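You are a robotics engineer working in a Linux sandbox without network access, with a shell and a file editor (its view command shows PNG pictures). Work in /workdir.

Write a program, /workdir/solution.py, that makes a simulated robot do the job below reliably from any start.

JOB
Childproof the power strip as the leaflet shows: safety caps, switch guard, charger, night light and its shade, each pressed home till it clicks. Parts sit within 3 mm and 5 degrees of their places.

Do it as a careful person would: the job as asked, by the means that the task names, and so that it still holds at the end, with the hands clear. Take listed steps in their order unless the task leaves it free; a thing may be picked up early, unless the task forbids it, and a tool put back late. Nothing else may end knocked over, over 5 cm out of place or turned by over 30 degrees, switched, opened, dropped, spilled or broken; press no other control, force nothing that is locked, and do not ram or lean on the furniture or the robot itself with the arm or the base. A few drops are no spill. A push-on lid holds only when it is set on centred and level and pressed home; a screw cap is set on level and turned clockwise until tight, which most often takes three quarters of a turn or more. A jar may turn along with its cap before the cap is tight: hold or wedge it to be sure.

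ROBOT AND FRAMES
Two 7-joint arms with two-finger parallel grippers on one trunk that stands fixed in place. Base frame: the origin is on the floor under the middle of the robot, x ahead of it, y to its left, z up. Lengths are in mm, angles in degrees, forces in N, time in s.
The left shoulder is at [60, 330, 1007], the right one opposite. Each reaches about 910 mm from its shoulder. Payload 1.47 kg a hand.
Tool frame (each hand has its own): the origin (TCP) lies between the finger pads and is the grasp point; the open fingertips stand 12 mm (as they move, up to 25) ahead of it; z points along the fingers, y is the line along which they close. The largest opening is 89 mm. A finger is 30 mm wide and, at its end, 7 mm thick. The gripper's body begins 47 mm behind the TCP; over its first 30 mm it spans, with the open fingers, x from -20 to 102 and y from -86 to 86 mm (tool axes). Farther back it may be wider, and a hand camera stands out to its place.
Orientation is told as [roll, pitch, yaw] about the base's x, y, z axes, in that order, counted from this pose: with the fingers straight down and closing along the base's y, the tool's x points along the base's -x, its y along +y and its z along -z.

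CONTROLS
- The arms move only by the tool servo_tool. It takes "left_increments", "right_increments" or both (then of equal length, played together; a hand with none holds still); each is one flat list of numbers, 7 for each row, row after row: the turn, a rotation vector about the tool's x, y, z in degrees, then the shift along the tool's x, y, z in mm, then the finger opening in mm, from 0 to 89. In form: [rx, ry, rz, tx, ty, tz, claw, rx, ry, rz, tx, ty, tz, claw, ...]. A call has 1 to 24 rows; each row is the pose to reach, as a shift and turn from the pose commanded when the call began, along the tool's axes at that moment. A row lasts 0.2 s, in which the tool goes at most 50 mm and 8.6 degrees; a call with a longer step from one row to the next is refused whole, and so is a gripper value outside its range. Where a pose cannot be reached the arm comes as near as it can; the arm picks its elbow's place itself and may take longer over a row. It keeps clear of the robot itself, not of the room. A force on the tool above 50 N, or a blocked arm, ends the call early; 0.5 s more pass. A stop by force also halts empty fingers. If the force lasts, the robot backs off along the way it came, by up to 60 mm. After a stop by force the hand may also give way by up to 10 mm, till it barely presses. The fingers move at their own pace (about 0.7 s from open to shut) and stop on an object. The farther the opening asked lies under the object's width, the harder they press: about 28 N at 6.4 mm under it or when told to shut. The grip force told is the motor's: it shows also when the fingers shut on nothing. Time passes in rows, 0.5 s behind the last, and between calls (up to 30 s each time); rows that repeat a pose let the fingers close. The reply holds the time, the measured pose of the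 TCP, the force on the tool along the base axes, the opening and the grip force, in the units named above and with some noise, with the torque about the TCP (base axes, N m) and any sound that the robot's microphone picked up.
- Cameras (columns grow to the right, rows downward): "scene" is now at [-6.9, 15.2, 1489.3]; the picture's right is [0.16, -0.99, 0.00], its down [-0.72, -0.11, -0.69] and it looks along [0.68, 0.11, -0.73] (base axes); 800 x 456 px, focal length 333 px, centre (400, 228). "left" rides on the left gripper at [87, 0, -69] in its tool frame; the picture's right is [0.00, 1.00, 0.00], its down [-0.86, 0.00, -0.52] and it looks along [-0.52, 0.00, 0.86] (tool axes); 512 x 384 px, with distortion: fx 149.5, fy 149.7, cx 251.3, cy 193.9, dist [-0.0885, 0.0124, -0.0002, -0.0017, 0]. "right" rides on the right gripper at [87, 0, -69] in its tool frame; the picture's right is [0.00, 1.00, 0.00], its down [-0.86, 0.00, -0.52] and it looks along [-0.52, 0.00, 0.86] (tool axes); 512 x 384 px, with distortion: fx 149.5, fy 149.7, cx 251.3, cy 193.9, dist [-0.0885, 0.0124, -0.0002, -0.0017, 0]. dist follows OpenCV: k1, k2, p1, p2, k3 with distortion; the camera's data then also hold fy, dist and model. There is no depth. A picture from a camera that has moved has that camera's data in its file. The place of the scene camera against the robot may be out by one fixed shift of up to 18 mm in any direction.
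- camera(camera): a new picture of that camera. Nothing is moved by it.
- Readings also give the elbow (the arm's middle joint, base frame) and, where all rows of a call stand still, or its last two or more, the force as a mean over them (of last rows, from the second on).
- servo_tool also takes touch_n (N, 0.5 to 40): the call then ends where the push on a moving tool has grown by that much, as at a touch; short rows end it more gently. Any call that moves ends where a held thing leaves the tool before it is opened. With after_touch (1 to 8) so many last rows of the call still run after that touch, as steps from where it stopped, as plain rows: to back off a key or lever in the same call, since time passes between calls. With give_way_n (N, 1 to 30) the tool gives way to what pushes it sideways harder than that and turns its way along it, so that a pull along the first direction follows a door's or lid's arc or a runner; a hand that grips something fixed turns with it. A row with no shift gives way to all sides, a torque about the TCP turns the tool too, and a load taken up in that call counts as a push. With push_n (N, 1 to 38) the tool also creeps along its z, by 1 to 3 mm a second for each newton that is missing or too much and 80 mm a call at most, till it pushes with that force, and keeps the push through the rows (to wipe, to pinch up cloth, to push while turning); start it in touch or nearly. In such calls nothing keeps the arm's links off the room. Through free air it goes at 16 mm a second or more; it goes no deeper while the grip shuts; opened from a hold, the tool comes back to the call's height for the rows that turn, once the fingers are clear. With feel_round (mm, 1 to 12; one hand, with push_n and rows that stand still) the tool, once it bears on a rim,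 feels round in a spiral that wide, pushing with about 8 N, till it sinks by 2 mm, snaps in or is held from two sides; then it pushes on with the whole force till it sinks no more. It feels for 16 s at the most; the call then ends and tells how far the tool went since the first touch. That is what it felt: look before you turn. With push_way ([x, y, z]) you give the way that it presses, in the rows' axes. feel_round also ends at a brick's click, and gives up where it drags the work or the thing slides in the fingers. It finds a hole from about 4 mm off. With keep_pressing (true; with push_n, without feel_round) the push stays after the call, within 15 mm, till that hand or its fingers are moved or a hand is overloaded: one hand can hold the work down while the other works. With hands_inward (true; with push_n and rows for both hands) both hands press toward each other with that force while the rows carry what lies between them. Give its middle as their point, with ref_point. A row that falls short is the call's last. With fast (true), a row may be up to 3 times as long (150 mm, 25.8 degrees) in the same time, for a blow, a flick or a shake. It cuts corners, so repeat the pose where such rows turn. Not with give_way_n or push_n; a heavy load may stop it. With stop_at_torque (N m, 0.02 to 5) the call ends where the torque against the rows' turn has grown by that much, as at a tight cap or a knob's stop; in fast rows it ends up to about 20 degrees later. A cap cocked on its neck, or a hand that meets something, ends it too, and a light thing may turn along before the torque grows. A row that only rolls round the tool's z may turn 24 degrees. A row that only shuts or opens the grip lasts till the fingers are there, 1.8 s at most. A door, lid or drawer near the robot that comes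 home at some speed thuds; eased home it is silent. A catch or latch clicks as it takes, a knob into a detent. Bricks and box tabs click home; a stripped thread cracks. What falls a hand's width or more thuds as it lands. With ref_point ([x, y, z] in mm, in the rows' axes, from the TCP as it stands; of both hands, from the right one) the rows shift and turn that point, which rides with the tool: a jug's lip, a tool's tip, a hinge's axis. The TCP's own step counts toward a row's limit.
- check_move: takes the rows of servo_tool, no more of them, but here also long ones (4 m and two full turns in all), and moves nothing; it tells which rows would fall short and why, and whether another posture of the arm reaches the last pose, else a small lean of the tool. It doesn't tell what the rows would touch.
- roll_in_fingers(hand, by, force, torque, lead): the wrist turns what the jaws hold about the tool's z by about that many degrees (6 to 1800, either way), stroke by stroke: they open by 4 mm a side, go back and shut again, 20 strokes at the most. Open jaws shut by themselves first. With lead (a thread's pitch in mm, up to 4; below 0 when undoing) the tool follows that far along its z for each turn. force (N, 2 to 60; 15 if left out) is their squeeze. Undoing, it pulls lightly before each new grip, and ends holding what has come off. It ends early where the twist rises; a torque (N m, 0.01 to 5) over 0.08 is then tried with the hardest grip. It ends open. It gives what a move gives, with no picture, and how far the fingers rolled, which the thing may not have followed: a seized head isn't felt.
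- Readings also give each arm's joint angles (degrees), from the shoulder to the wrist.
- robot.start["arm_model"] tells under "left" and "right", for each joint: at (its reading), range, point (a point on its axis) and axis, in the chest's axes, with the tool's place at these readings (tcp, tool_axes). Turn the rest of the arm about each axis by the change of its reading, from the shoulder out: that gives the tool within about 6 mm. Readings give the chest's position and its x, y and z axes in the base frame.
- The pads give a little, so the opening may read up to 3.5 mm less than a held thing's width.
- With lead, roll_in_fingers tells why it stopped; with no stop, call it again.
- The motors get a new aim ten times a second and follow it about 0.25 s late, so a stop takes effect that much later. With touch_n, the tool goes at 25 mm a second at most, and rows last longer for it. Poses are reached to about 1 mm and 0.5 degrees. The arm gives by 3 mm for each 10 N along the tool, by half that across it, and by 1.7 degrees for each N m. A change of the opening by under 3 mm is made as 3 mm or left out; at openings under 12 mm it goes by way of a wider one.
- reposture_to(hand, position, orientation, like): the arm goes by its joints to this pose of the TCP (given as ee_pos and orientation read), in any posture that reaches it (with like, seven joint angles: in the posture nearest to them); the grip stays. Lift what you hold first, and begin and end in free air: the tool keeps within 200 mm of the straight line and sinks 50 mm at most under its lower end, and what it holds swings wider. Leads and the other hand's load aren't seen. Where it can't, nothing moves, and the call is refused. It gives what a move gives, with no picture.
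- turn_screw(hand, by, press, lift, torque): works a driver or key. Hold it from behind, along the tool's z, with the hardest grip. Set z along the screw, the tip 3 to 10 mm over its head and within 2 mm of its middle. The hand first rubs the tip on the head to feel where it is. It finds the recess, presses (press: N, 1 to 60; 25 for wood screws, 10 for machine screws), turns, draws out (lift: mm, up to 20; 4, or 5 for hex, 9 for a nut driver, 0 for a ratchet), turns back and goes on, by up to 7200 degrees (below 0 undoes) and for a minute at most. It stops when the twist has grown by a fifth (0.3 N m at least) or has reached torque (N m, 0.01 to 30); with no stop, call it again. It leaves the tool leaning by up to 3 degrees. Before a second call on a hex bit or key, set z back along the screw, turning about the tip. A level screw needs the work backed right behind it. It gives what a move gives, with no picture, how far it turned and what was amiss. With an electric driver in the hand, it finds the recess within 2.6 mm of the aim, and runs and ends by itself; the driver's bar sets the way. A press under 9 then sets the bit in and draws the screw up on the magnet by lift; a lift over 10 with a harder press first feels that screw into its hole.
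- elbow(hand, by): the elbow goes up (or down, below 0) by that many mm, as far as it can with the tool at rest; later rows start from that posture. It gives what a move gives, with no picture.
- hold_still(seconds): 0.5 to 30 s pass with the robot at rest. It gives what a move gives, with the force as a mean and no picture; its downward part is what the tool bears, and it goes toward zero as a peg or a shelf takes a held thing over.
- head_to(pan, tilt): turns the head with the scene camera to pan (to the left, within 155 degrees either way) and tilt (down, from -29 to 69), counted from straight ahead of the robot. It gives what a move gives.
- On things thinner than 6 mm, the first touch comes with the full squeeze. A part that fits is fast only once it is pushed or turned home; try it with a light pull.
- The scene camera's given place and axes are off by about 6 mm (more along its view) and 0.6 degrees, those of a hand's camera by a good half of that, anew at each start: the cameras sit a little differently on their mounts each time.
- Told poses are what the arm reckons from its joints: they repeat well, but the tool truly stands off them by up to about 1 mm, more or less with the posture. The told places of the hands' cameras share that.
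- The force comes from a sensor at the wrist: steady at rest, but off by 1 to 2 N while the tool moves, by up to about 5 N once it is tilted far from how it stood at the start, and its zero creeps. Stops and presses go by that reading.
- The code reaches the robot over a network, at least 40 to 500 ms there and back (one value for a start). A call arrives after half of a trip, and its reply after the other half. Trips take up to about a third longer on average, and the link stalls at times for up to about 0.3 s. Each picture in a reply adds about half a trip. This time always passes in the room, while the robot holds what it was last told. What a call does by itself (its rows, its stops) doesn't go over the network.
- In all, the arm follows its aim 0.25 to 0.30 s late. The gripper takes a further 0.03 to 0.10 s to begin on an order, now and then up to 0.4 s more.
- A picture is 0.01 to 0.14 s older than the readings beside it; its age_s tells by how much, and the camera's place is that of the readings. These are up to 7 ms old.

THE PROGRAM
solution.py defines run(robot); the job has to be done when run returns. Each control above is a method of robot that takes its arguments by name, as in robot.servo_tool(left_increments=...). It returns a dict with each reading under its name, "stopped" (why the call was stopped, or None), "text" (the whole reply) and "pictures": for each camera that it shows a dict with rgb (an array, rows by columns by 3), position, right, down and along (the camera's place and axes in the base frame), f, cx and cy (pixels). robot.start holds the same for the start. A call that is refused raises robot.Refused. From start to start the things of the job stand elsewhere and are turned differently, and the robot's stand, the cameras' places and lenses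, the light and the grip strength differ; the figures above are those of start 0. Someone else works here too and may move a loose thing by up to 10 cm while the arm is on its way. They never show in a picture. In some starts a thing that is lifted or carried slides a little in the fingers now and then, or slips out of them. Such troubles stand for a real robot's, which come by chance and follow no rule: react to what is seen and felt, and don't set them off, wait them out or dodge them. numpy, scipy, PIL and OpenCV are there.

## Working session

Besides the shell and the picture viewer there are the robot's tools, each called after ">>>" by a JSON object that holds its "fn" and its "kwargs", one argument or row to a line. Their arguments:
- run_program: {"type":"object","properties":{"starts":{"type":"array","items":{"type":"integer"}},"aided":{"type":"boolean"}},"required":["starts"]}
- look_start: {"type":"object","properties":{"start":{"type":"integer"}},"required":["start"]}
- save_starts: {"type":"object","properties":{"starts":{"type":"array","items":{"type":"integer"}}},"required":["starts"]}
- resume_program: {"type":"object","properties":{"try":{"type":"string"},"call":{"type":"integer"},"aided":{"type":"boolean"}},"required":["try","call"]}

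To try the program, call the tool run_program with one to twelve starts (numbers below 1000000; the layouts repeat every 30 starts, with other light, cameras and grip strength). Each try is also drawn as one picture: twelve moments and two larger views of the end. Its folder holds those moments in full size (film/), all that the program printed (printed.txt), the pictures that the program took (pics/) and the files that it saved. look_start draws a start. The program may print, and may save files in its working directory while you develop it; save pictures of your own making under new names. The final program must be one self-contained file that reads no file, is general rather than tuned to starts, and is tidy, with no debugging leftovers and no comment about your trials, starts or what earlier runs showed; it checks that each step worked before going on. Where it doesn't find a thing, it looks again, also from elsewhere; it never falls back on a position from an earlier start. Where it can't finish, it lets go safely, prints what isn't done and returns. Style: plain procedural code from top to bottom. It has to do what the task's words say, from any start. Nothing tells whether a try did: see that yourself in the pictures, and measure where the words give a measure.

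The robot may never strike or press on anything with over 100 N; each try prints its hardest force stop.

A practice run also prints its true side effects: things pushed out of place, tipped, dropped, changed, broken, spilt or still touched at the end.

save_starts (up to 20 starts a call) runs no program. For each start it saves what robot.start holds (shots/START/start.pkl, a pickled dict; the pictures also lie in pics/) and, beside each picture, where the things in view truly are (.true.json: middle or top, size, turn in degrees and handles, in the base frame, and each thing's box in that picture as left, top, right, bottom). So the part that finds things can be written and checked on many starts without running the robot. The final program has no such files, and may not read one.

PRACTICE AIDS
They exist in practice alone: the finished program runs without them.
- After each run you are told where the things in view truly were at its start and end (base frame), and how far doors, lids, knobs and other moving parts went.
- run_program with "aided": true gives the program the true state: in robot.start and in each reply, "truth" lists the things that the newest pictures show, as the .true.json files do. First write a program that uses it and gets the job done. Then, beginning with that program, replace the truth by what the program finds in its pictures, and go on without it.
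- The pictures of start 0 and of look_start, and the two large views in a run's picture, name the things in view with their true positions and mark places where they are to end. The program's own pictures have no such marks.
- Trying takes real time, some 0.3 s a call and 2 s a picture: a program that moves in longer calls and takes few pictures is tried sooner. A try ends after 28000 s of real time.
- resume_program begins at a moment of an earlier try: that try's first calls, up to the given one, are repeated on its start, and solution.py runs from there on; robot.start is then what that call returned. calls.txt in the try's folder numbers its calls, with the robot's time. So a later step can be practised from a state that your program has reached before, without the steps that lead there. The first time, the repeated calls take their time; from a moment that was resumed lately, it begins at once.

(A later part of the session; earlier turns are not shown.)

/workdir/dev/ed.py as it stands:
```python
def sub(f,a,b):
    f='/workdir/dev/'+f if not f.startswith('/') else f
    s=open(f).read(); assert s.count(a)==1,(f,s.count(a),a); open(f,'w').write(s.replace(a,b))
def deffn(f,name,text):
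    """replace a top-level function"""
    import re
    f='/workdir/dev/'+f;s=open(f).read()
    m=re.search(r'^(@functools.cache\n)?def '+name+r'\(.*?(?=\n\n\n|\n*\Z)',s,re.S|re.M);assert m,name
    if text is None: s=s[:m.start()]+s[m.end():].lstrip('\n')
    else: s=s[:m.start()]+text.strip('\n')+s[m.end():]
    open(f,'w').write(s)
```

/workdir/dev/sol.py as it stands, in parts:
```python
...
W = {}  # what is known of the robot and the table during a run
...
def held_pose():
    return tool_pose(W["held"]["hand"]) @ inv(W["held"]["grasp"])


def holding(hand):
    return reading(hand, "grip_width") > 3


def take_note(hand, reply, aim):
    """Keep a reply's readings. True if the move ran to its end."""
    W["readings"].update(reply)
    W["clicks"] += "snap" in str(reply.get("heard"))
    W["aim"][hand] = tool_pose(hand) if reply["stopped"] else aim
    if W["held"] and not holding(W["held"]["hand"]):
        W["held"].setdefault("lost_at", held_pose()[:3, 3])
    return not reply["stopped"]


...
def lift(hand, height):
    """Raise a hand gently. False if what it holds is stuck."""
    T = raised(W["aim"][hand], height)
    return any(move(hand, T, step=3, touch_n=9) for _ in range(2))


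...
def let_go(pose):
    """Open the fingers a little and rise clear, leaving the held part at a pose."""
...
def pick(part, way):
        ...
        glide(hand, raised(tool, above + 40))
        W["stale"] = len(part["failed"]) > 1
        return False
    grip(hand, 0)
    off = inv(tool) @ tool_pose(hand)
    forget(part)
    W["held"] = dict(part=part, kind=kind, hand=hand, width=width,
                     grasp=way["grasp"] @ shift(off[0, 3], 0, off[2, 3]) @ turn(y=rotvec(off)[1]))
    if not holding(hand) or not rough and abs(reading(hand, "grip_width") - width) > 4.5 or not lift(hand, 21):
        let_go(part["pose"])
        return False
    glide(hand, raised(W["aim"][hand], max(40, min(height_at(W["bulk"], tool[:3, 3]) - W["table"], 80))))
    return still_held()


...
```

>>> {"fn": "run_program", "kwargs": {
  "starts": [211,214,217,220,223,226,229,232,235,238],
  "aided": false
}}

```text
start 211: the program ran to its end; ended at 598 s after 353 calls; force stops 1, the hardest at 50 N; side effects: none; picture: runs/028_start211/film.png
truly, at the start (base frame, mm): power strip middle [686.0, 132.0, 767.0], turned -175.0 degrees; outlet safety cap middle [694.0, 492.0, 752.0], turned -104.0 degrees; outlet safety cap middle [534.0, 306.0, 753.0], turned -92.0 degrees; outlet safety cap middle [579.0, -85.0, 761.0], turned -94.0 degrees; outlet safety cap middle [555.0, -10.0, 752.0], turned 41.0 degrees; switch guard middle [741.0, -178.0, 775.0], turned -77.0 degrees; wall charger middle [699.0, -83.0, 777.0], turned -83.0 degrees; plug-in night light middle [788.0, 497.0, 761.0], turned -80.0 degrees; night light shade middle [779.0, 315.0, 782.0], turned -90.0 degrees; right plug parts board middle [655.0, -129.0, 753.0], turned -89.0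 degrees
truly, at the end (base frame, mm): power strip middle [685.0, 131.0, 767.0], turned -174.0 degrees; outlet safety cap middle [711.0, 167.0, 782.0], turned -174.0 degrees; outlet safety cap middle [655.0, 162.0, 782.0], turned -174.0 degrees; outlet safety cap middle [600.0, 157.0, 782.0], turned -174.0 degrees; outlet safety cap middle [662.0, 94.0, 782.0], turned -174.0 degrees; switch guard middle [769.0, 139.0, 795.0], turned 6.0 degrees; wall charger middle [606.0, 89.0, 797.0], turned -174.0 degrees; plug-in night light middle [718.0, 100.0, 795.0], turned -174.0 degrees; night light shade middle [718.0, 100.0, 827.0], turned -113.0 degrees

start 214: the program ran to its end; ended at 468 s after 261 calls; force stops 0; side effects: none; picture: runs/028_start214/film.png
truly, at the start (base frame, mm): power strip middle [681.0, 117.0, 767.0], turned -158.0 degrees; outlet safety cap middle [696.0, 474.0, 753.0], turned 100.0 degrees; outlet safety cap middle [710.0, 314.0, 761.0], turned 5.0 degrees; outlet safety cap middle [661.0, -75.0, 761.0], turned -104.0 degrees; outlet safety cap middle [692.0, -171.0, 761.0], turned 173.0 degrees; switch guard middle [805.0, -193.0, 775.0], turned -87.0 degrees; wall charger middle [780.0, -93.0, 777.0], turned -93.0 degrees; plug-in night light middle [781.0, 407.0, 775.0], turned -91.0 degrees; night light shade middle [825.0, 314.0, 782.0], turned -88.0 degrees; right plug parts board middle [728.0, -131.0, 753.0], turned -99.0 degrees
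truly, at the end (base frame, mm): power strip middle [681.0, 117.0, 767.0], turned -158.0 degrees; outlet safety cap middle [696.0, 159.0, 782.0], turned -158.0 degrees; outlet safety cap middle [592.0, 118.0, 782.0], turned -158.0 degrees; outlet safety cap middle [644.0, 139.0, 782.0], turned -158.0 degrees; outlet safety cap middle [669.0, 76.0, 781.0], turned -158.0 degrees; switch guard middle [760.0, 148.0, 795.0], turned 22.0 degrees; wall charger middle [617.0, 55.0, 797.0], turned -158.0 degrees; plug-in night light middle [722.0, 96.0, 795.0], turned -158.0 degrees; night light shade middle [722.0, 96.0, 827.0], turned -126.0 degrees

start 217: the program ran to its end; ended at 578 s after 351 calls; force stops 0; side effects: none; picture: runs/028_start217/film.png
truly, at the start (base frame, mm): power strip middle [616.0, 85.0, 767.0], turned -92.0 degrees; outlet safety cap middle [555.0, 365.0, 761.0], turned -86.0 degrees; outlet safety cap middle [600.0, 275.0, 761.0], turned 3.0 degrees; outlet safety cap middle [509.0, -288.0, 752.0], turned -45.0 degrees; outlet safety cap middle [568.0, -216.0, 761.0], turned 174.0 degrees; switch guard middle [682.0, -236.0, 775.0], turned -86.0 degrees; wall charger middle [788.0, -115.0, 759.0], turned 47.0 degrees; plug-in night light middle [688.0, 490.0, 762.0], turned 1.0 degrees; night light shade middle [715.0, 270.0, 782.0], turned -90.0 degrees; right plug parts board middle [604.0, -175.0, 753.0], turned -98.0 degrees; left plug parts board middle [630.0, 320.0, 753.0], turned -90.0 degrees
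truly, at the end (base frame, mm): power strip middle [614.0, 85.0, 767.0], turned -91.0 degrees; outlet safety cap middle [581.0, 116.0, 782.0], turned -91.0 degrees; outlet safety cap middle [580.0, 60.0, 782.0], turned -91.0 degrees; outlet safety cap middle [648.0, 59.0, 782.0], turned -91.0 degrees; outlet safety cap middle [579.0, 4.0, 782.0], turned -91.0 degrees; switch guard middle [616.0, 170.0, 795.0], turned -91.0 degrees; wall charger middle [647.0, 3.0, 797.0], turned -91.0 degrees; plug-in night light middle [649.0, 115.0, 795.0], turned -91.0 degrees; night light shade middle [649.0, 115.0, 827.0], turned -121.0 degrees; left plug parts board middle [630.0, 320.0, 753.0], turned -90.0 degrees

start 220: the program ran to its end; ended at 580 s after 339 calls; force stops 0; side effects: none; picture: runs/028_start220/film.png
truly, at the start (base frame, mm): power strip middle [586.0, 35.0, 767.0], turned 180.0 degrees; outlet safety cap middle [532.0, 282.0, 761.0], turned -66.0 degrees; outlet safety cap middle [605.0, 213.0, 761.0], turned 23.0 degrees; outlet safety cap middle [489.0, -234.0, 752.0], turned -119.0 degrees; outlet safety cap middle [632.0, -335.0, 761.0], turned -171.0 degrees; switch guard middle [747.0, -326.0, 775.0], turned -71.0 degrees; wall charger middle [610.0, -140.0, 759.0], turned -141.0 degrees; plug-in night light middle [645.0, 323.0, 775.0], turned -73.0 degrees; night light shade middle [715.0, 248.0, 782.0], turned -70.0 degrees; left plug parts board middle [618.0, 266.0, 753.0], turned -70.0 degrees
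truly, at the end (base frame, mm): power strip middle [585.0, 35.0, 767.0], turned 180.0 degrees; outlet safety cap middle [503.0, 70.0, 782.0], turned 180.0 degrees; outlet safety cap middle [559.0, 69.0, 782.0], turned 180.0 degrees; outlet safety cap middle [615.0, 69.0, 782.0], turned 180.0 degrees; outlet safety cap middle [559.0, 2.0, 782.0], turned 180.0 degrees; switch guard middle [670.0, 35.0, 795.0], turned 0.0 degrees; wall charger middle [503.0, 2.0, 797.0], turned 180.0 degrees; plug-in night light middle [615.0, 1.0, 795.0], turned 180.0 degrees; night light shade middle [615.0, 1.0, 827.0], turned -78.0 degrees

start 223: the program ran to its end; ended at 499 s after 301 calls; force stops 0; side effects: none; picture: runs/028_start223/film.png
truly, at the start (base frame, mm): power strip middle [572.0, 137.0, 767.0], turned 12.0 degrees; outlet safety cap middle [622.0, 544.0, 752.0], turned 89.0 degrees; outlet safety cap middle [749.0, 276.0, 752.0], turned 100.0 degrees; outlet safety cap middle [602.0, -127.0, 761.0], turned 110.0 degrees; outlet safety cap middle [636.0, -207.0, 752.0], turned -71.0 degrees; switch guard middle [715.0, -130.0, 775.0], turned -78.0 degrees; wall charger middle [675.0, -35.0, 777.0], turned -84.0 degrees; plug-in night light middle [471.0, 572.0, 761.0], turned -57.0 degrees; night light shade middle [715.0, 370.0, 782.0], turned -90.0 degrees; right plug parts board middle [630.0, -80.0, 753.0], turned -90.0 degrees; left plug parts board middle [630.0, 420.0, 753.0], turned -90.0 degrees
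truly, at the end (base frame, mm): power strip middle [572.0, 137.0, 767.0], turned 12.0 degrees; outlet safety cap middle [659.0, 121.0, 782.0], turned 12.0 degrees; outlet safety cap middle [590.0, 175.0, 782.0], turned 12.0 degrees; outlet safety cap middle [550.0, 97.0, 782.0], turned 12.0 degrees; outlet safety cap middle [605.0, 109.0, 782.0], turned 12.0 degrees; switch guard middle [489.0, 119.0, 795.0], turned 12.0 degrees; wall charger middle [645.0, 187.0, 797.0], turned 12.0 degrees; plug-in night light middle [536.0, 163.0, 796.0], turned 12.0 degrees; night light shade middle [536.0, 163.0, 827.0], turned -109.0 degrees; left plug parts board middle [630.0, 420.0, 753.0], turned -90.0 degrees

start 226: the program ran to its end; ended at 522 s after 313 calls; force stops 0; side effects: none; picture: runs/028_start226/film.png
truly, at the start (base frame, mm): power strip middle [664.0, 105.0, 767.0], turned -29.0 degrees; outlet safety cap middle [654.0, 490.0, 753.0], turned 43.0 degrees; outlet safety cap middle [533.0, 501.0, 752.0], turned 28.0 degrees; outlet safety cap middle [605.0, -85.0, 761.0], turned -95.0 degrees; outlet safety cap middle [792.0, -243.0, 755.0], turned 0.0 degrees; switch guard middle [765.0, -180.0, 775.0], turned -78.0 degrees; wall charger middle [725.0, -85.0, 777.0], turned -84.0 degrees; plug-in night light middle [725.0, 415.0, 775.0], turned -93.0 degrees; night light shade middle [765.0, 320.0, 782.0], turned -90.0 degrees; left plug parts board middle [680.0, 370.0, 753.0], turned -90.0 degrees
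truly, at the end (base frame, mm): power strip middle [664.0, 105.0, 767.0], turned -29.0 degrees; outlet safety cap middle [670.0, 62.0, 782.0], turned -29.0 degrees; outlet safety cap middle [703.0, 122.0, 782.0], turned -29.0 degrees; outlet safety cap middle [621.0, 90.0, 782.0], turned -29.0 degrees; outlet safety cap middle [719.0, 35.0, 781.0], turned -29.0 degrees; switch guard middle [590.0, 146.0, 795.0], turned -29.0 degrees; wall charger middle [752.0, 95.0, 797.0], turned -29.0 degrees; plug-in night light middle [654.0, 149.0, 795.0], turned -29.0 degrees; night light shade middle [654.0, 149.0, 827.0], turned -130.0 degrees

start 229: the program ran to its end; ended at 598 s after 356 calls; force stops 0; side effects: none; picture: runs/028_start229/film.png
truly, at the start (base frame, mm): power strip middle [625.0, -1.0, 767.0], turned 17.0 degrees; outlet safety cap middle [470.0, 276.0, 752.0], turned 10.0 degrees; outlet safety cap middle [609.0, 350.0, 752.0], turned 177.0 degrees; outlet safety cap middle [531.0, -160.0, 752.0], turned 142.0 degrees; outlet safety cap middle [678.0, -233.0, 761.0], turned 35.0 degrees; switch guard middle [715.0, -330.0, 775.0], turned -78.0 degrees; wall charger middle [601.0, -432.0, 760.0], turned 172.0 degrees; plug-in night light middle [732.0, 355.0, 762.0], turned -80.0 degrees; night light shade middle [715.0, 170.0, 782.0], turned -90.0 degrees; left plug parts board middle [630.0, 220.0, 753.0], turned -90.0 degrees; right plug parts board middle [630.0, -280.0, 753.0], turned -90.0 degrees
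truly, at the end (base frame, mm): power strip middle [567.0, -24.0, 767.0], turned 16.0 degrees; outlet safety cap middle [655.0, -34.0, 782.0], turned 16.0 degrees; outlet safety cap middle [582.0, 16.0, 782.0], turned 16.0 degrees; outlet safety cap middle [601.0, -49.0, 783.0], turned 16.0 degrees; outlet safety cap middle [547.0, -65.0, 782.0], turned 16.0 degrees; switch guard middle [485.0, -47.0, 795.0], turned 16.0 degrees; wall charger middle [636.0, 31.0, 797.0], turned 16.0 degrees; plug-in night light middle [529.0, 1.0, 795.0], turned 16.0 degrees; night light shade middle [529.0, 1.0, 827.0], turned -107.0 degrees

start 232: the program ran to its end; ended at 675 s after 377 calls; force stops 0; side effects: none; picture: runs/028_start232/film.png
truly, at the start (base frame, mm): power strip middle [634.0, 119.0, 767.0], turned -44.0 degrees; outlet safety cap middle [497.0, 488.0, 753.0], turned 57.0 degrees; outlet safety cap middle [600.0, 325.0, 761.0], turned 3.0 degrees; outlet safety cap middle [468.0, -160.0, 752.0], turned 168.0 degrees; outlet safety cap middle [571.0, -243.0, 752.0], turned -38.0 degrees; switch guard middle [715.0, -180.0, 775.0], turned -78.0 degrees; wall charger middle [675.0, -85.0, 777.0], turned -84.0 degrees; plug-in night light middle [645.0, 497.0, 761.0], turned -40.0 degrees; night light shade middle [715.0, 320.0, 782.0], turned -90.0 degrees; right plug parts board middle [630.0, -130.0, 753.0], turned -90.0 degrees; left plug parts board middle [630.0, 370.0, 753.0], turned -90.0 degrees
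truly, at the end (base frame, mm): power strip middle [634.0, 119.0, 767.0], turned -44.0 degrees; outlet safety cap middle [629.0, 76.0, 782.0], turned -44.0 degrees; outlet safety cap middle [589.0, 115.0, 782.0], turned -44.0 degrees; outlet safety cap middle [669.0, 37.0, 782.0], turned -44.0 degrees; outlet safety cap middle [676.0, 125.0, 782.0], turned -44.0 degrees; switch guard middle [573.0, 178.0, 795.0], turned -44.0 degrees; wall charger middle [717.0, 86.0, 797.0], turned -44.0 degrees; plug-in night light middle [636.0, 164.0, 795.0], turned -44.0 degrees; night light shade middle [636.0, 164.0, 827.0], turned -101.0 degrees; left plug parts board middle [630.0, 370.0, 753.0], turned -90.0 degrees

start 235: the program ran to its end; ended at 581 s after 359 calls; force stops 0; side effects: none; picture: runs/028_start235/film.png
truly, at the start (base frame, mm): power strip middle [710.0, 170.0, 767.0], turned -90.0 degrees; outlet safety cap middle [530.0, 448.0, 752.0], turned -117.0 degrees; outlet safety cap middle [528.0, 310.0, 752.0], turned 23.0 degrees; outlet safety cap middle [597.0, -21.0, 761.0], turned -95.0 degrees; outlet safety cap middle [643.0, -111.0, 761.0], turned -178.0 degrees; switch guard middle [758.0, -115.0, 775.0], turned -78.0 degrees; wall charger middle [717.0, -20.0, 777.0], turned -84.0 degrees; plug-in night light middle [879.0, 435.0, 761.0], turned -164.0 degrees; night light shade middle [765.0, 370.0, 782.0], turned -90.0 degrees; right plug parts board middle [672.0, -66.0, 753.0], turned -90.0 degrees
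truly, at the end (base frame, mm): power strip middle [710.0, 170.0, 767.0], turned -90.0 degrees; outlet safety cap middle [675.0, 88.0, 782.0], turned -90.0 degrees; outlet safety cap middle [744.0, 143.0, 781.0], turned -90.0 degrees; outlet safety cap middle [676.0, 200.0, 782.0], turned -90.0 degrees; outlet safety cap middle [675.0, 144.0, 782.0], turned -90.0 degrees; switch guard middle [710.0, 255.0, 795.0], turned -90.0 degrees; wall charger middle [743.0, 87.0, 797.0], turned -90.0 degrees; plug-in night light middle [744.0, 199.0, 795.0], turned -90.0 degrees; night light shade middle [744.0, 199.0, 827.0], turned -96.0 degrees; left plug parts board middle [680.0, 420.0, 753.0], turned -90.0 degrees

start 238: the program ran to its end; ended at 668 s after 338 calls; force stops 0; side effects: none; picture: runs/028_start238/film.png
truly, at the start (base frame, mm): power strip middle [667.0, 68.0, 767.0], turned -174.0 degrees; outlet safety cap middle [541.0, 385.0, 752.0], turned -155.0 degrees; outlet safety cap middle [600.0, 225.0, 761.0], turned 3.0 degrees; outlet safety cap middle [538.0, -101.0, 755.0], turned -178.0 degrees; outlet safety cap middle [608.0, -358.0, 752.0], turned 71.0 degrees; switch guard middle [715.0, -280.0, 775.0], turned -78.0 degrees; wall charger middle [687.0, -78.0, 759.0], turned -106.0 degrees; plug-in night light middle [626.0, 434.0, 761.0], turned 42.0 degrees; night light shade middle [715.0, 220.0, 782.0], turned -90.0 degrees; left plug parts board middle [630.0, 270.0, 753.0], turned -90.0 degrees; right plug parts board middle [630.0, -230.0, 753.0], turned -90.0 degrees
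truly, at the end (base frame, mm): power strip middle [665.0, 68.0, 767.0], turned -174.0 degrees; outlet safety cap middle [692.0, 104.0, 782.0], turned -174.0 degrees; outlet safety cap middle [580.0, 93.0, 782.0], turned -174.0 degrees; outlet safety cap middle [636.0, 99.0, 782.0], turned -174.0 degrees; outlet safety cap middle [643.0, 31.0, 782.0], turned -174.0 degrees; switch guard middle [750.0, 76.0, 795.0], turned -174.0 degrees; wall charger middle [587.0, 26.0, 797.0], turned -174.0 degrees; plug-in night light middle [698.0, 36.0, 795.0], turned -174.0 degrees; night light shade middle [698.0, 36.0, 827.0], turned -93.0 degrees
```

```bash
cd /workdir/runs; ls 028_start211; for d in 028_*; do echo "== $d: printed: [$(cat $d/printed.txt)]"; done; head -c 1500 028_start211/calls.txt; echo; grep -i -c "snap" 028_*/calls.txt; grep -n -i "stop\|thud\|left the\|slip" 028_start211/calls.txt | cut -c1-260 | head -40
```

```text
calls.txt
film
film.png
pics
printed.txt
solution.py
== 028_start211: printed: []
== 028_start214: printed: []
== 028_start217: printed: []
== 028_start220: printed: []
== 028_start223: printed: []
== 028_start226: printed: []
== 028_start229: printed: []
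== 028_start232: printed: []
== 028_start235: printed: []
== 028_start238: printed: []
1 3.4 s reposture_to
2 6.7 s reposture_to
3 6.8 s camera
4 8.4 s reposture_to
5 8.6 s camera
6 11.6 s reposture_to
7 11.7 s camera
8 14.0 s reposture_to
9 14.2 s camera
10 16.1 s reposture_to
11 18.0 s reposture_to
12 18.1 s camera
13 19.8 s reposture_to
14 19.9 s camera
15 22.2 s reposture_to
16 22.4 s camera
17 23.9 s reposture_to
18 24.0 s camera
19 29.8 s reposture_to
20 32.6 s reposture_to
21 32.7 s camera
22 35.4 s reposture_to
23 35.6 s camera
24 38.2 s reposture_to
25 38.4 s camera
26 45.1 s reposture_to
27 45.3 s camera
28 48.4 s reposture_to
29 50.9 s reposture_to
30 51.0 s camera
31 54.5 s reposture_to
32 54.6 s camera
33 59.1 s reposture_to
34 59.2 s camera
35 78.1 s reposture_to
36 78.2 s camera
37 82.7 s reposture_to
38 83.8 s servo_tool
39 84.2 s camera
40 86.6 s servo_tool
41 89.8 s reposture_to
42 92.4 s reposture_to
43 92.5 s camera
44 93.6 s servo_tool
45 95.5 s servo_tool
46 97.4 s servo_tool
47 99.7 s servo_tool
48 100.9 s servo_tool
49 103.7 s reposture_to
50 103.8 s camera
51 105.7 s servo_tool
52 108.9 s servo_tool
53 112.4 s servo_tool
54 114.7 s servo_tool
55 115.9 s servo_tool
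56 117.5 s servo_tool
57 121.2 s reposture_to
58 121.3 s camera
59 124.4 s reposture_to
60 125.5 s servo_tool
61 125.7 s camera
62 127.8 s servo_tool
63 129.4 s reposture_to
64 130.5 s servo_tool
65 130.6 s camera
66 131.7 s servo_tool
67 134.0 s servo_tool
68 135.1 s servo_tool
69 137.2 s servo_tool
70 138.3 s servo_tool
71 140.5 s reposture_to
72 140.6 s camera
73 141.7 s se
028_start211/calls.txt:0
028_start214/calls.txt:0
028_start217/calls.txt:0
028_start220/calls.txt:0
028_start223/calls.txt:0
028_start226/calls.txt:0
028_start229/calls.txt:0
028_start232/calls.txt:0
028_start235/calls.txt:0
028_start238/calls.txt:0
```

View /workdir/runs/028_start211/film.png

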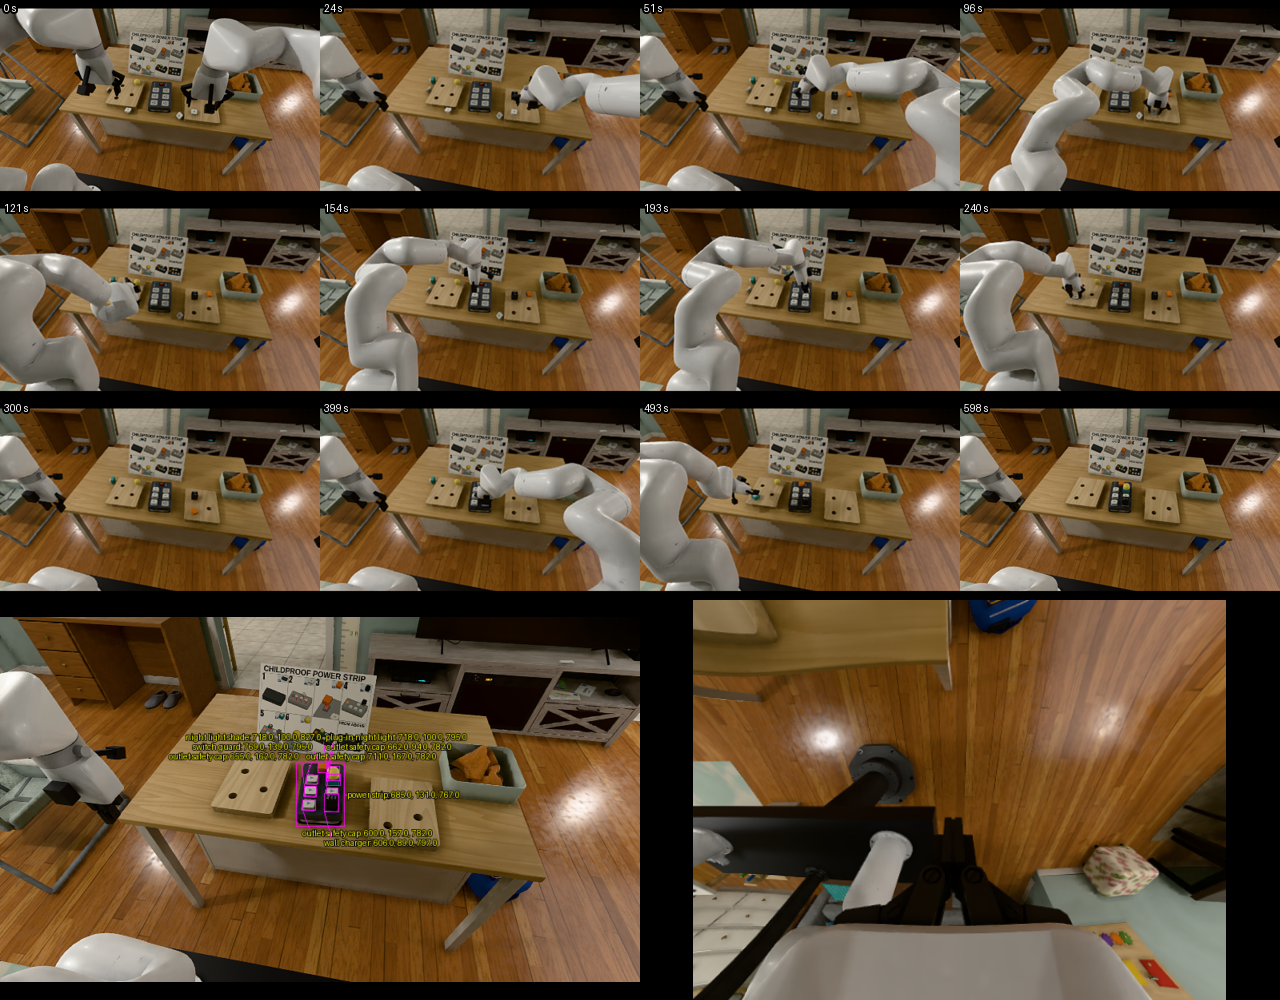

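View /workdir/runs/028_start229/film.png

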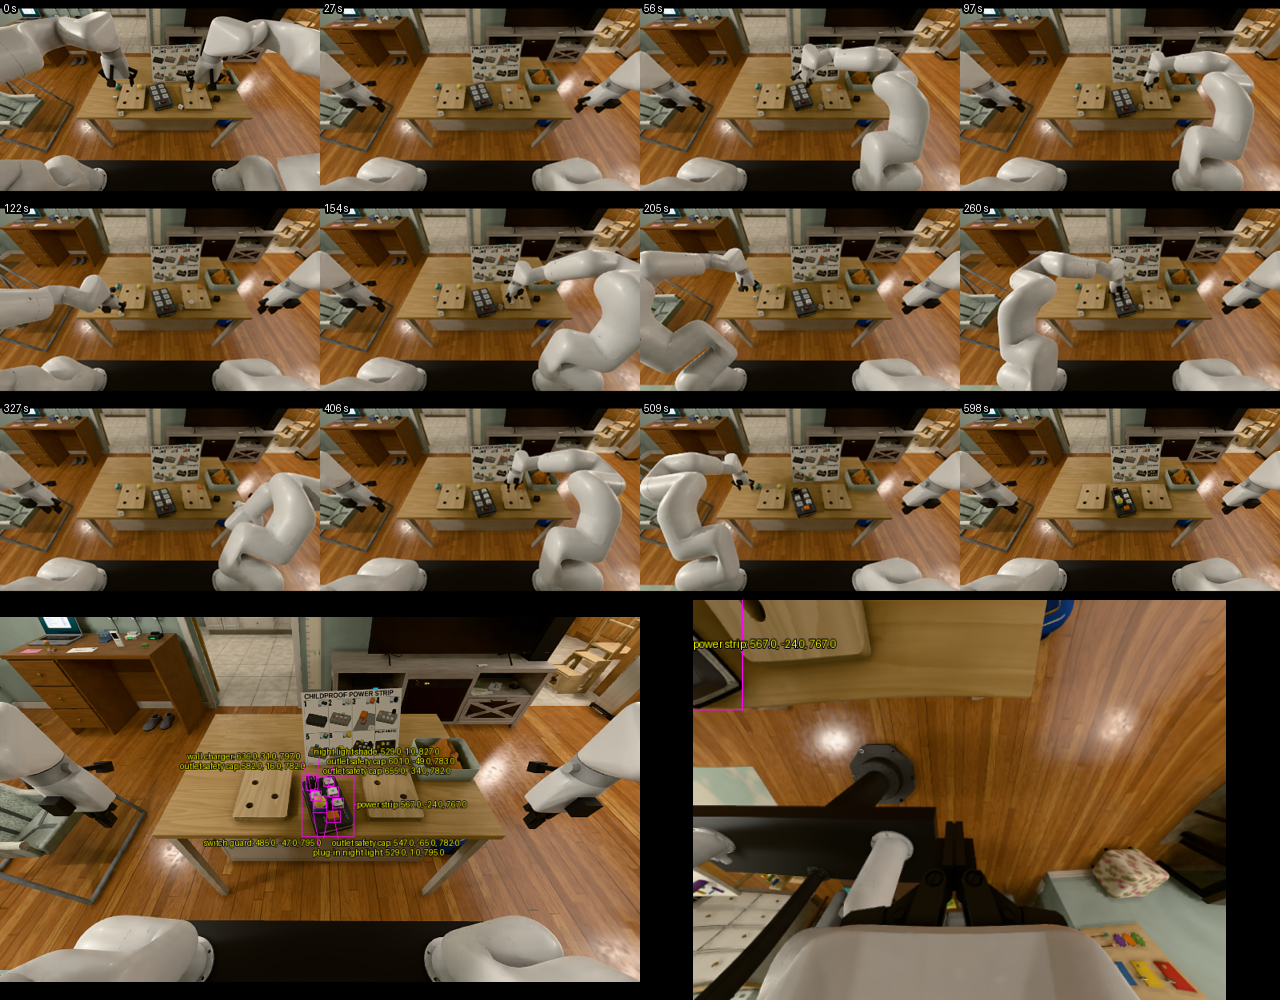

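```bash
cd /workdir/runs; awk '$2>225 && $2<345 {printf "%s:%s:%s ", $1,$2,substr($4,1,3)}' 028_start211/calls.txt; echo; ls 028_start211/pics | head -8; ls 028_start211/pics | wc -l; ls 028_start211/film; cat 028_start211/pics/$(ls 028_start211/pics | grep json | sed -n 30p) | head -c 700; echo; awk '$2>50 && $2<125 {printf "%s:%s:%s ", $1,$2,substr($4,1,3)}' 028_start229/calls.txt; cat ../dev/sm.sh; free -g | head -2
```

```text
121:225.8:ser 122:226.9:ser 123:228.4:ser 124:230.4:rep 125:230.6:cam 126:233.1:rep 127:233.2:cam 128:235.2:ser 129:237.2:rep 130:237.4:cam 131:238.4:ser 132:240.3:ser 133:241.4:ser 134:243.7:ser 135:244.9:ser 136:246.5:rep 137:246.6:cam 138:247.7:ser 139:251.4:ser 140:254.6:ser 141:255.7:ser 142:256.8:ser 143:259.7:rep 144:262.5:rep 145:262.6:cam 146:265.3:rep 147:265.5:cam 148:270.1:ser 149:271.7:rep 150:271.8:cam 151:272.9:ser 152:275.2:ser 153:276.3:ser 154:279.4:ser 155:280.5:ser 156:282.1:rep 157:283.3:ser 158:283.4:cam 159:284.4:ser 160:287.4:ser 161:288.5:ser 162:289.6:ser 163:291.1:ser 164:292.7:rep 165:292.9:cam 166:295.2:rep 167:295.4:cam 168:297.2:ser 169:300.2:rep 170:303.3:rep 171:303.4:cam 172:305.3:ser 173:307.6:ser 174:309.5:ser 175:311.6:ser 176:312.7:ser 177:315.2:rep 178:315.4:cam 179:317.3:ser 180:320.6:ser 181:321.5:ser 182:322.4:ser 183:323.3:ser 184:324.2:ser 185:325.1:ser 186:326.0:ser 187:326.9:ser 188:327.8:ser 189:328.7:ser 190:329.6:ser 191:330.9:ser 192:332.0:ser 193:333.1:ser 194:334.4:ser 195:335.4:ser 196:339.9:ser 197:340.8:ser 198:341.7:ser 199:342.6:ser 200:343.5:ser 201:344.4:ser 
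000_left.json
000_left.png
000_right.json
000_right.png
000_scene.json
000_scene.png
004_left.json
004_left.png
130
00_0s.png
01_24s.png
02_51s.png
03_96s.png
04_121s.png
05_154s.png
06_193s.png
07_240s.png
08_300s.png
09_399s.png
10_493s.png
11_598s.png
{"position": [653.3, 200.1, 905.7], "right": [0.9961, 0.088, -0.0009], "down": [0.0615, -0.689, 0.7222], "along": [0.063, -0.7195, -0.6917], "f": 149.5, "cx": 251.3, "cy": 193.9, "fy": 149.7, "dist": [-0.0885, 0.0124, -0.0002, -0.0017, 0], "model": "radial", "age_s": 0.024}
31:51.0:rep 32:51.1:cam 33:55.5:rep 34:55.7:cam 35:81.1:rep 36:81.2:cam 37:83.7:rep 38:83.9:cam 39:86.1:ser 40:89.1:rep 41:90.2:ser 42:90.4:cam 43:91.4:ser 44:93.3:ser 45:94.4:ser 46:96.7:ser 47:97.8:ser 48:99.4:rep 49:99.6:cam 50:102.1:rep 51:102.2:cam 52:104.0:ser 53:106.9:ser 54:108.0:ser 55:109.1:ser 56:111.0:rep 57:112.7:rep 58:112.8:cam 59:114.6:rep 60:114.8:cam 61:117.5:rep 62:117.6:cam 63:119.9:rep 64:120.1:cam 65:121.7:rep 66:121.8:cam 67:124.3:rep 68:124.4:cam #!/bin/bash
# sm.sh RUN: only the notable lines
for d in /workdir/runs/$1*; do echo "== $(basename $d)"; python3 - $d <<'P'
import sys,re
for l in open(sys.argv[1]+'/log.txt'):
    l=re.sub(' +',' ',l.strip());s=l.split(' ',1)[-1];show=False
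    if re.search(r'Traceback|Error|File "|FAILED|DROPPED|MOVED|pick False|install False|inspect False|has_moved True|search|NONE|BED|relocate_strip (False|True 0\.[456])|passed its limit|blocked|no way (left|right)|thud|sure False|STUCK|FINISH',l): show=True
    m=re.search(r'>(inspect|take_view).*?ERR\[(.*?)\] dy(\S+) dt(\S+)',l)
    if m:
        e=[abs(float(x)) for x in m[2].split()];t=int(re.search(r' t(\d+) ',l)[1])
        if max(e)>2.2 or abs(int(m[4]))>2 or abs(int(m[3]))>2 and abs(t-90)>10: show=True
    m=re.search(r'\. (servo|repos) \w \{\} .* F \[(.*?)\] w (\S+)',l)
    if m and m[1]=='repos' and max(abs(float(x)) for x in m[2].split())>5: show=True
    if show: print(' ',s.replace('the force on the tool ','').replace('(the readings are from after the stop)','').replace('believed ','')[:165])
P
done
               total        used        free      shared  buff/cache   available
Mem:               3           0           3           0           0           3
```

```bash
cd /workdir; awk '$2>=344 && $2<420 {printf "%s:%s:%s ", $1,$2,substr($4,1,3)}' runs/028_start211/calls.txt; echo; cp solution.py /tmp/sol_028.py; cat > solution.py <<'E'
def run(robot):
    print(robot.start["text"][:1500])
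E
python - <<'E'
from PIL import Image
import glob
ims=[Image.open(f'/workdir/runs/028_start211/film/{n}.png').convert('RGB') for n in ('07_240s','08_300s')]+[Image.open(f'/workdir/runs/028_start229/film/{n}.png').convert('RGB') for n in ('02_56s','03_97s')]
print(ims[0].size)
o=Image.new('RGB',(1280,640))
for i,im in enumerate(ims):
    w,h=im.size
    o.paste(im.crop((int(w*.28),int(h*.25),int(w*.78),int(h*.25+w*.25))).resize((640,320),Image.LANCZOS),((i%2)*640,(i//2)*320))
o.save('/workdir/pics/a.png')
E
```

```text
201:344.4:ser 202:345.3:ser 203:346.2:ser 204:347.5:ser 205:348.6:ser 206:350.3:ser 207:352.8:rep 208:354.1:ser 209:354.2:cam 210:357.9:rep 211:361.1:rep 212:361.3:cam 213:365.7:ser 214:368.0:rep 215:369.3:ser 216:369.5:cam 217:370.5:ser 218:373.8:ser 219:375.7:ser 220:377.8:ser 221:379.5:ser 222:382.9:rep 223:384.0:ser 224:384.2:cam 225:386.0:ser 226:389.7:ser 227:399.4:ser 228:400.5:ser 229:401.8:ser 230:403.1:ser 231:404.8:ser 232:409.2:ser 233:410.1:ser 234:411.0:ser 235:411.9:ser 236:412.8:ser 237:413.7:ser 238:414.6:ser 239:415.6:ser 240:416.4:ser 241:417.4:ser 242:418.6:ser 243:419.5:ser 
(640, 400)
```

View /workdir/pics/a.png

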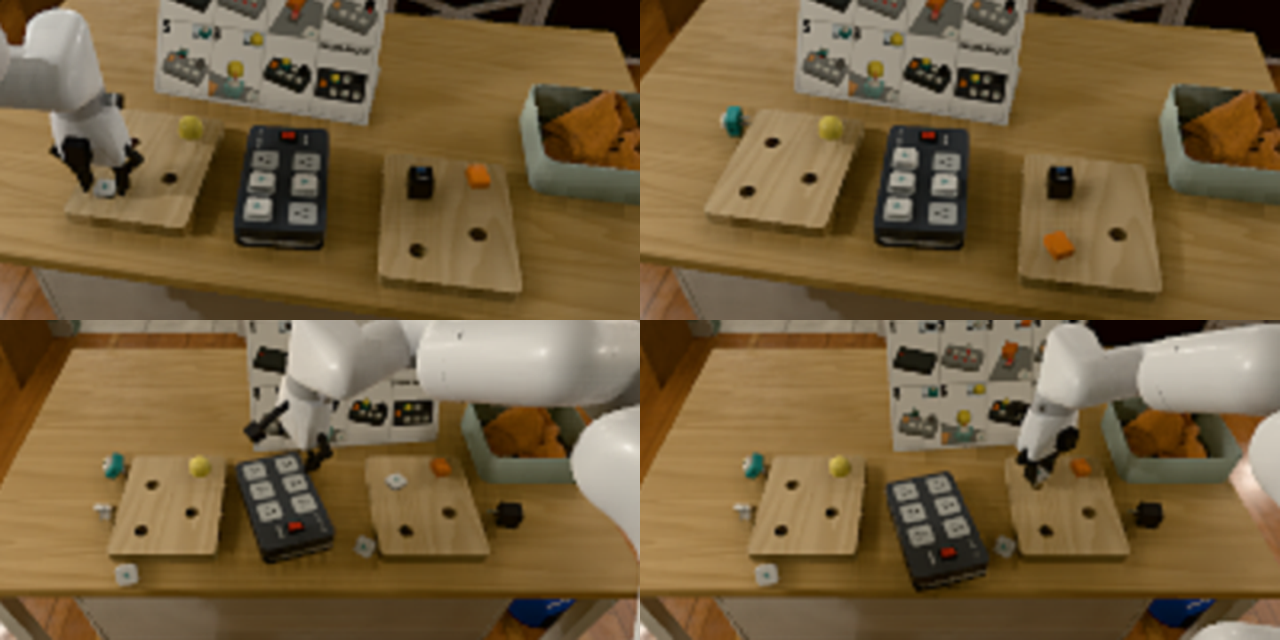

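>>> {"fn": "resume_program", "kwargs": {
  "try": "028_start211",
  "call": 204
}}

```text
start 211: the program ran to its end; ended at 348 s after 0 calls; force stops 0; side effects: strip guard is still touched; picture: runs/029_start211/film.png
truly, at the start (base frame, mm): power strip middle [686.0, 132.0, 767.0], turned -175.0 degrees; outlet safety cap middle [694.0, 492.0, 752.0], turned -104.0 degrees; outlet safety cap middle [534.0, 306.0, 753.0], turned -92.0 degrees; outlet safety cap middle [579.0, -85.0, 761.0], turned -94.0 degrees; outlet safety cap middle [555.0, -10.0, 752.0], turned 41.0 degrees; switch guard middle [741.0, -178.0, 775.0], turned -77.0 degrees; wall charger middle [699.0, -83.0, 777.0], turned -83.0 degrees; plug-in night light middle [788.0, 497.0, 761.0], turned -80.0 degrees; night light shade middle [779.0, 315.0, 782.0], turned -90.0 degrees; right plug parts board middle [655.0, -129.0, 753.0], turned -89.0 degrees
truly, at the end (base frame, mm): power strip middle [686.0, 132.0, 767.0], turned -175.0 degrees; outlet safety cap middle [713.0, 168.0, 782.0], turned -175.0 degrees; outlet safety cap middle [657.0, 163.0, 782.0], turned -175.0 degrees; outlet safety cap middle [601.0, 159.0, 782.0], turned -175.0 degrees; outlet safety cap middle [663.0, 96.0, 782.0], turned -175.0 degrees; switch guard middle [770.0, 139.0, 795.0], turned 5.0 degrees; wall charger middle [699.0, -83.0, 777.0], turned -83.0 degrees; plug-in night light middle [788.0, 497.0, 761.0], turned -80.0 degrees; night light shade middle [779.0, 315.0, 782.0], turned -90.0 degrees; power strip leaflet middle [990.0, 211.0, 873.0], turned -95.0 degrees; left plug parts board middle [694.0, 365.0, 753.0], turned -90.0 degrees; right plug parts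 board middle [655.0, -129.0, 753.0], turned -89.0 degrees
t: 347.5
left_ee_pos: [777.3, 140.9, 831.9]
left_orientation: [0.9, 17.4, -174.6]
left_force: [0.6, -0.2, 0.8]
left_wrist_torque: [-0.01, 0.02, -0.03]
left_grip_width: 0.0
left_grasp_force: 22.7
left_joint angles: [15.3, 51.7, 1.2, 67.7, -9.1, 44.4, 26.7]
left_elbow: [313.0, 259.9, 1146.8]
right_ee_pos: [330.4, -519.7, 1000.3]
right_orientation: [-0.1, -0.1, -179.9]
right_force: [0.0, -0.3, -0.4]
right_wrist_torque: [0.05, 0.01, 0.01]
right_grip_width: 88.8
right_grasp_force: 0.0
right_joint angles: [4.0, -34.4, -31.9, 137.5, -18.0, 73.6, -18.0]
right_elbow: [-65.9, -367.0, 1273.8]
left joints allow a turn about the tool's z of: [220.0, -170.0]
chest position: [0.0, -0.0, 1007.2]
chest axes: [[1.0, 0.0, 0.0], [0.0, 1.0, 0.0], [0.0, 0.0, 1.0]]
head pan, tilt: [9.3, 47.3]
```

```bash
cd /workdir; awk '$2>=409 && ($4=="servo_tool"){d=$2-p; printf "%s:%.1f ", $1,d} $2>=409 && $4!="servo_tool"{printf "%s ", substr($4,1,3)} {p=$2}' runs/028_start211/calls.txt; echo; grep -h "limit" runs/02[2-7]*/log.txt | cut -c1-230 | head; grep -h "snap" runs/02[2-7]*/log.txt | sed -E 's/.* F \[(.*)\] w.*/\1/' | awk '{print int($3/5)*5}' | sort -n | uniq -c
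```

```text
232:4.4 233:0.9 234:0.9 235:0.9 236:0.9 237:0.9 238:0.9 239:1.0 240:0.8 241:1.0 242:1.2 243:0.9 244:1.2 rep rep cam rep cam 250:3.9 rep 252:1.2 cam 254:1.1 255:3.1 256:1.6 257:2.1 258:1.1 rep 260:1.1 261:2.9 262:1.1 263:1.1 264:1.5 rep cam rep cam 269:4.0 270:1.1 rep 272:1.1 cam 274:1.1 275:3.1 276:1.8 277:2.1 278:1.1 rep 280:1.2 cam 282:1.1 283:2.9 284:1.1 285:1.1 286:1.5 rep cam rep 290:1.1 cam 292:2.4 rep 294:1.3 cam 296:1.0 297:3.1 298:1.9 299:2.3 300:1.1 rep 302:1.3 cam 304:1.1 305:3.5 306:7.4 307:1.1 308:1.3 309:1.5 rep cam rep cam 314:3.1 rep cam 317:1.1 318:2.9 319:1.8 320:2.1 321:1.1 rep 323:2.0 cam 325:1.1 326:3.8 327:0.9 328:0.9 329:0.9 330:0.9 331:0.9 332:0.9 333:0.9 334:0.9 335:1.3 336:1.3 337:1.1 338:1.3 339:0.9 340:4.8 341:0.9 342:0.9 343:0.9 344:0.9 345:0.9 346:0.9 347:0.9 348:0.9 349:1.0 350:0.9 351:1.5 352:1.1 rep 
      7 -5
    271 0
      4 5
      5 10
     37 15
     52 20
     32 25
      6 30
```

```bash
cd /workdir; cat > solution.py <<'E'
def run(robot):
    s = robot.start
    print(s["stopped"], s.get("heard"), s["t"], s["left_force"], s["right_force"], s["left_ee_pos"], s["right_ee_pos"], s["left_grip_width"], s["right_grip_width"])
E
```

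```text
(no output)
```

>>> {"fn": "resume_program", "kwargs": {
  "try": "028_start211",
  "call": 242
}}

```text
start 211: the program ran to its end; ended at 419 s after 0 calls; force stops 1, the hardest at 50 N; side effects: strip charger is still touched; picture: runs/030_start211/film.png
truly, at the start (base frame, mm): power strip middle [686.0, 132.0, 767.0], turned -175.0 degrees; outlet safety cap middle [694.0, 492.0, 752.0], turned -104.0 degrees; outlet safety cap middle [534.0, 306.0, 753.0], turned -92.0 degrees; outlet safety cap middle [579.0, -85.0, 761.0], turned -94.0 degrees; outlet safety cap middle [555.0, -10.0, 752.0], turned 41.0 degrees; switch guard middle [741.0, -178.0, 775.0], turned -77.0 degrees; wall charger middle [699.0, -83.0, 777.0], turned -83.0 degrees; plug-in night light middle [788.0, 497.0, 761.0], turned -80.0 degrees; night light shade middle [779.0, 315.0, 782.0], turned -90.0 degrees; right plug parts board middle [655.0, -129.0, 753.0], turned -89.0 degrees
truly, at the end (base frame, mm): power strip middle [684.0, 131.0, 767.0], turned -174.0 degrees; outlet safety cap middle [711.0, 167.0, 782.0], turned -174.0 degrees; outlet safety cap middle [655.0, 162.0, 782.0], turned -174.0 degrees; outlet safety cap middle [600.0, 157.0, 782.0], turned -174.0 degrees; outlet safety cap middle [662.0, 94.0, 782.0], turned -174.0 degrees; switch guard middle [769.0, 139.0, 795.0], turned 6.0 degrees; wall charger middle [606.0, 89.0, 797.0], turned -174.0 degrees; plug-in night light middle [788.0, 497.0, 761.0], turned -80.0 degrees; night light shade middle [779.0, 315.0, 782.0], turned -90.0 degrees; right plug parts board middle [655.0, -129.0, 753.0], turned -89.0 degrees; left plug parts board middle [694.0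, 365.0, 753.0], turned -90.0 degrees; power strip leaflet middle [990.0, 211.0, 873.0], turned -95.0 degrees
stopped in row 1 (right hand): the force on the tool passed its limit at 50 N (the readings are from after the stop); the commanded pose is now the measured one snap 418.6 [0.3, 0.3, 0.0] [0.4, 0.5, -0.2] [329.8, 520.3, 1000.2] [612.6, 92.5, 855.9] 88.8 0.0
```

>>> {"fn": "resume_program", "kwargs": {
  "try": "028_start211",
  "call": 241
}}

```text
start 211: the program ran to its end; ended at 417 s after 0 calls; force stops 0; side effects: strip charger is still touched; picture: runs/031_start211/film.png
truly, at the start (base frame, mm): power strip middle [686.0, 132.0, 767.0], turned -175.0 degrees; outlet safety cap middle [694.0, 492.0, 752.0], turned -104.0 degrees; outlet safety cap middle [534.0, 306.0, 753.0], turned -92.0 degrees; outlet safety cap middle [579.0, -85.0, 761.0], turned -94.0 degrees; outlet safety cap middle [555.0, -10.0, 752.0], turned 41.0 degrees; switch guard middle [741.0, -178.0, 775.0], turned -77.0 degrees; wall charger middle [699.0, -83.0, 777.0], turned -83.0 degrees; plug-in night light middle [788.0, 497.0, 761.0], turned -80.0 degrees; night light shade middle [779.0, 315.0, 782.0], turned -90.0 degrees; right plug parts board middle [655.0, -129.0, 753.0], turned -89.0 degrees
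truly, at the end (base frame, mm): power strip middle [684.0, 131.0, 767.0], turned -174.0 degrees; outlet safety cap middle [711.0, 167.0, 782.0], turned -174.0 degrees; outlet safety cap middle [655.0, 162.0, 782.0], turned -174.0 degrees; outlet safety cap middle [600.0, 157.0, 782.0], turned -174.0 degrees; outlet safety cap middle [662.0, 94.0, 782.0], turned -174.0 degrees; switch guard middle [769.0, 139.0, 795.0], turned 6.0 degrees; wall charger middle [607.0, 89.0, 801.0], turned -174.0 degrees; plug-in night light middle [788.0, 497.0, 761.0], turned -80.0 degrees; night light shade middle [779.0, 315.0, 782.0], turned -90.0 degrees; right plug parts board middle [655.0, -129.0, 753.0], turned -89.0 degrees; left plug parts board middle [694.0, 365.0, 753.0], turned -90.0 degrees; power strip leaflet middle [990.0, 211.0, 873.0], turned -95.0 degrees
None None 417.4 [0.1, 0.1, -0.1] [-0.3, 0.6, 24.8] [329.3, 520.2, 1000.4] [613.7, 92.6, 859.8] 88.8 0.0
```

```bash
cd /workdir/dev; python - <<'E'
from ed import *
sub('src/40_motion.py','''    if W["held"] and not holding(W["held"]["hand"]):
        W["held"].setdefault("lost_at", held_pose()[:3, 3])
''','''    if W["held"] and "lost_at" not in W["held"] and not holding(W["held"]["hand"]):
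        W["held"]["lost_at"] = held_pose()[:3, 3]
        print(f"The {W['held']['kind']} has slipped out of the fingers.")
''')
sub('src/60_actions.py','''or not lift(hand, 21):
        let_go(part["pose"])
''','''or not lift(hand, 21):
        print(f"No good grip on the {kind}; letting go.")
        let_go(part["pose"])
''')
E
bash mk.sh; cp sol.py ../solution.py; diff /tmp/sol_028.py ../solution.py; md5sum ../solution.py
```

```text
871,872c871,873
<     if W["held"] and not holding(W["held"]["hand"]):
<         W["held"].setdefault("lost_at", held_pose()[:3, 3])
---
>     if W["held"] and "lost_at" not in W["held"] and not holding(W["held"]["hand"]):
>         W["held"]["lost_at"] = held_pose()[:3, 3]
>         print(f"The {W['held']['kind']} has slipped out of the fingers.")
1474a1476
>         print(f"No good grip on the {kind}; letting go.")
663d74eebd1d1d2a112b948fa62bf3f3  ../solution.py
```

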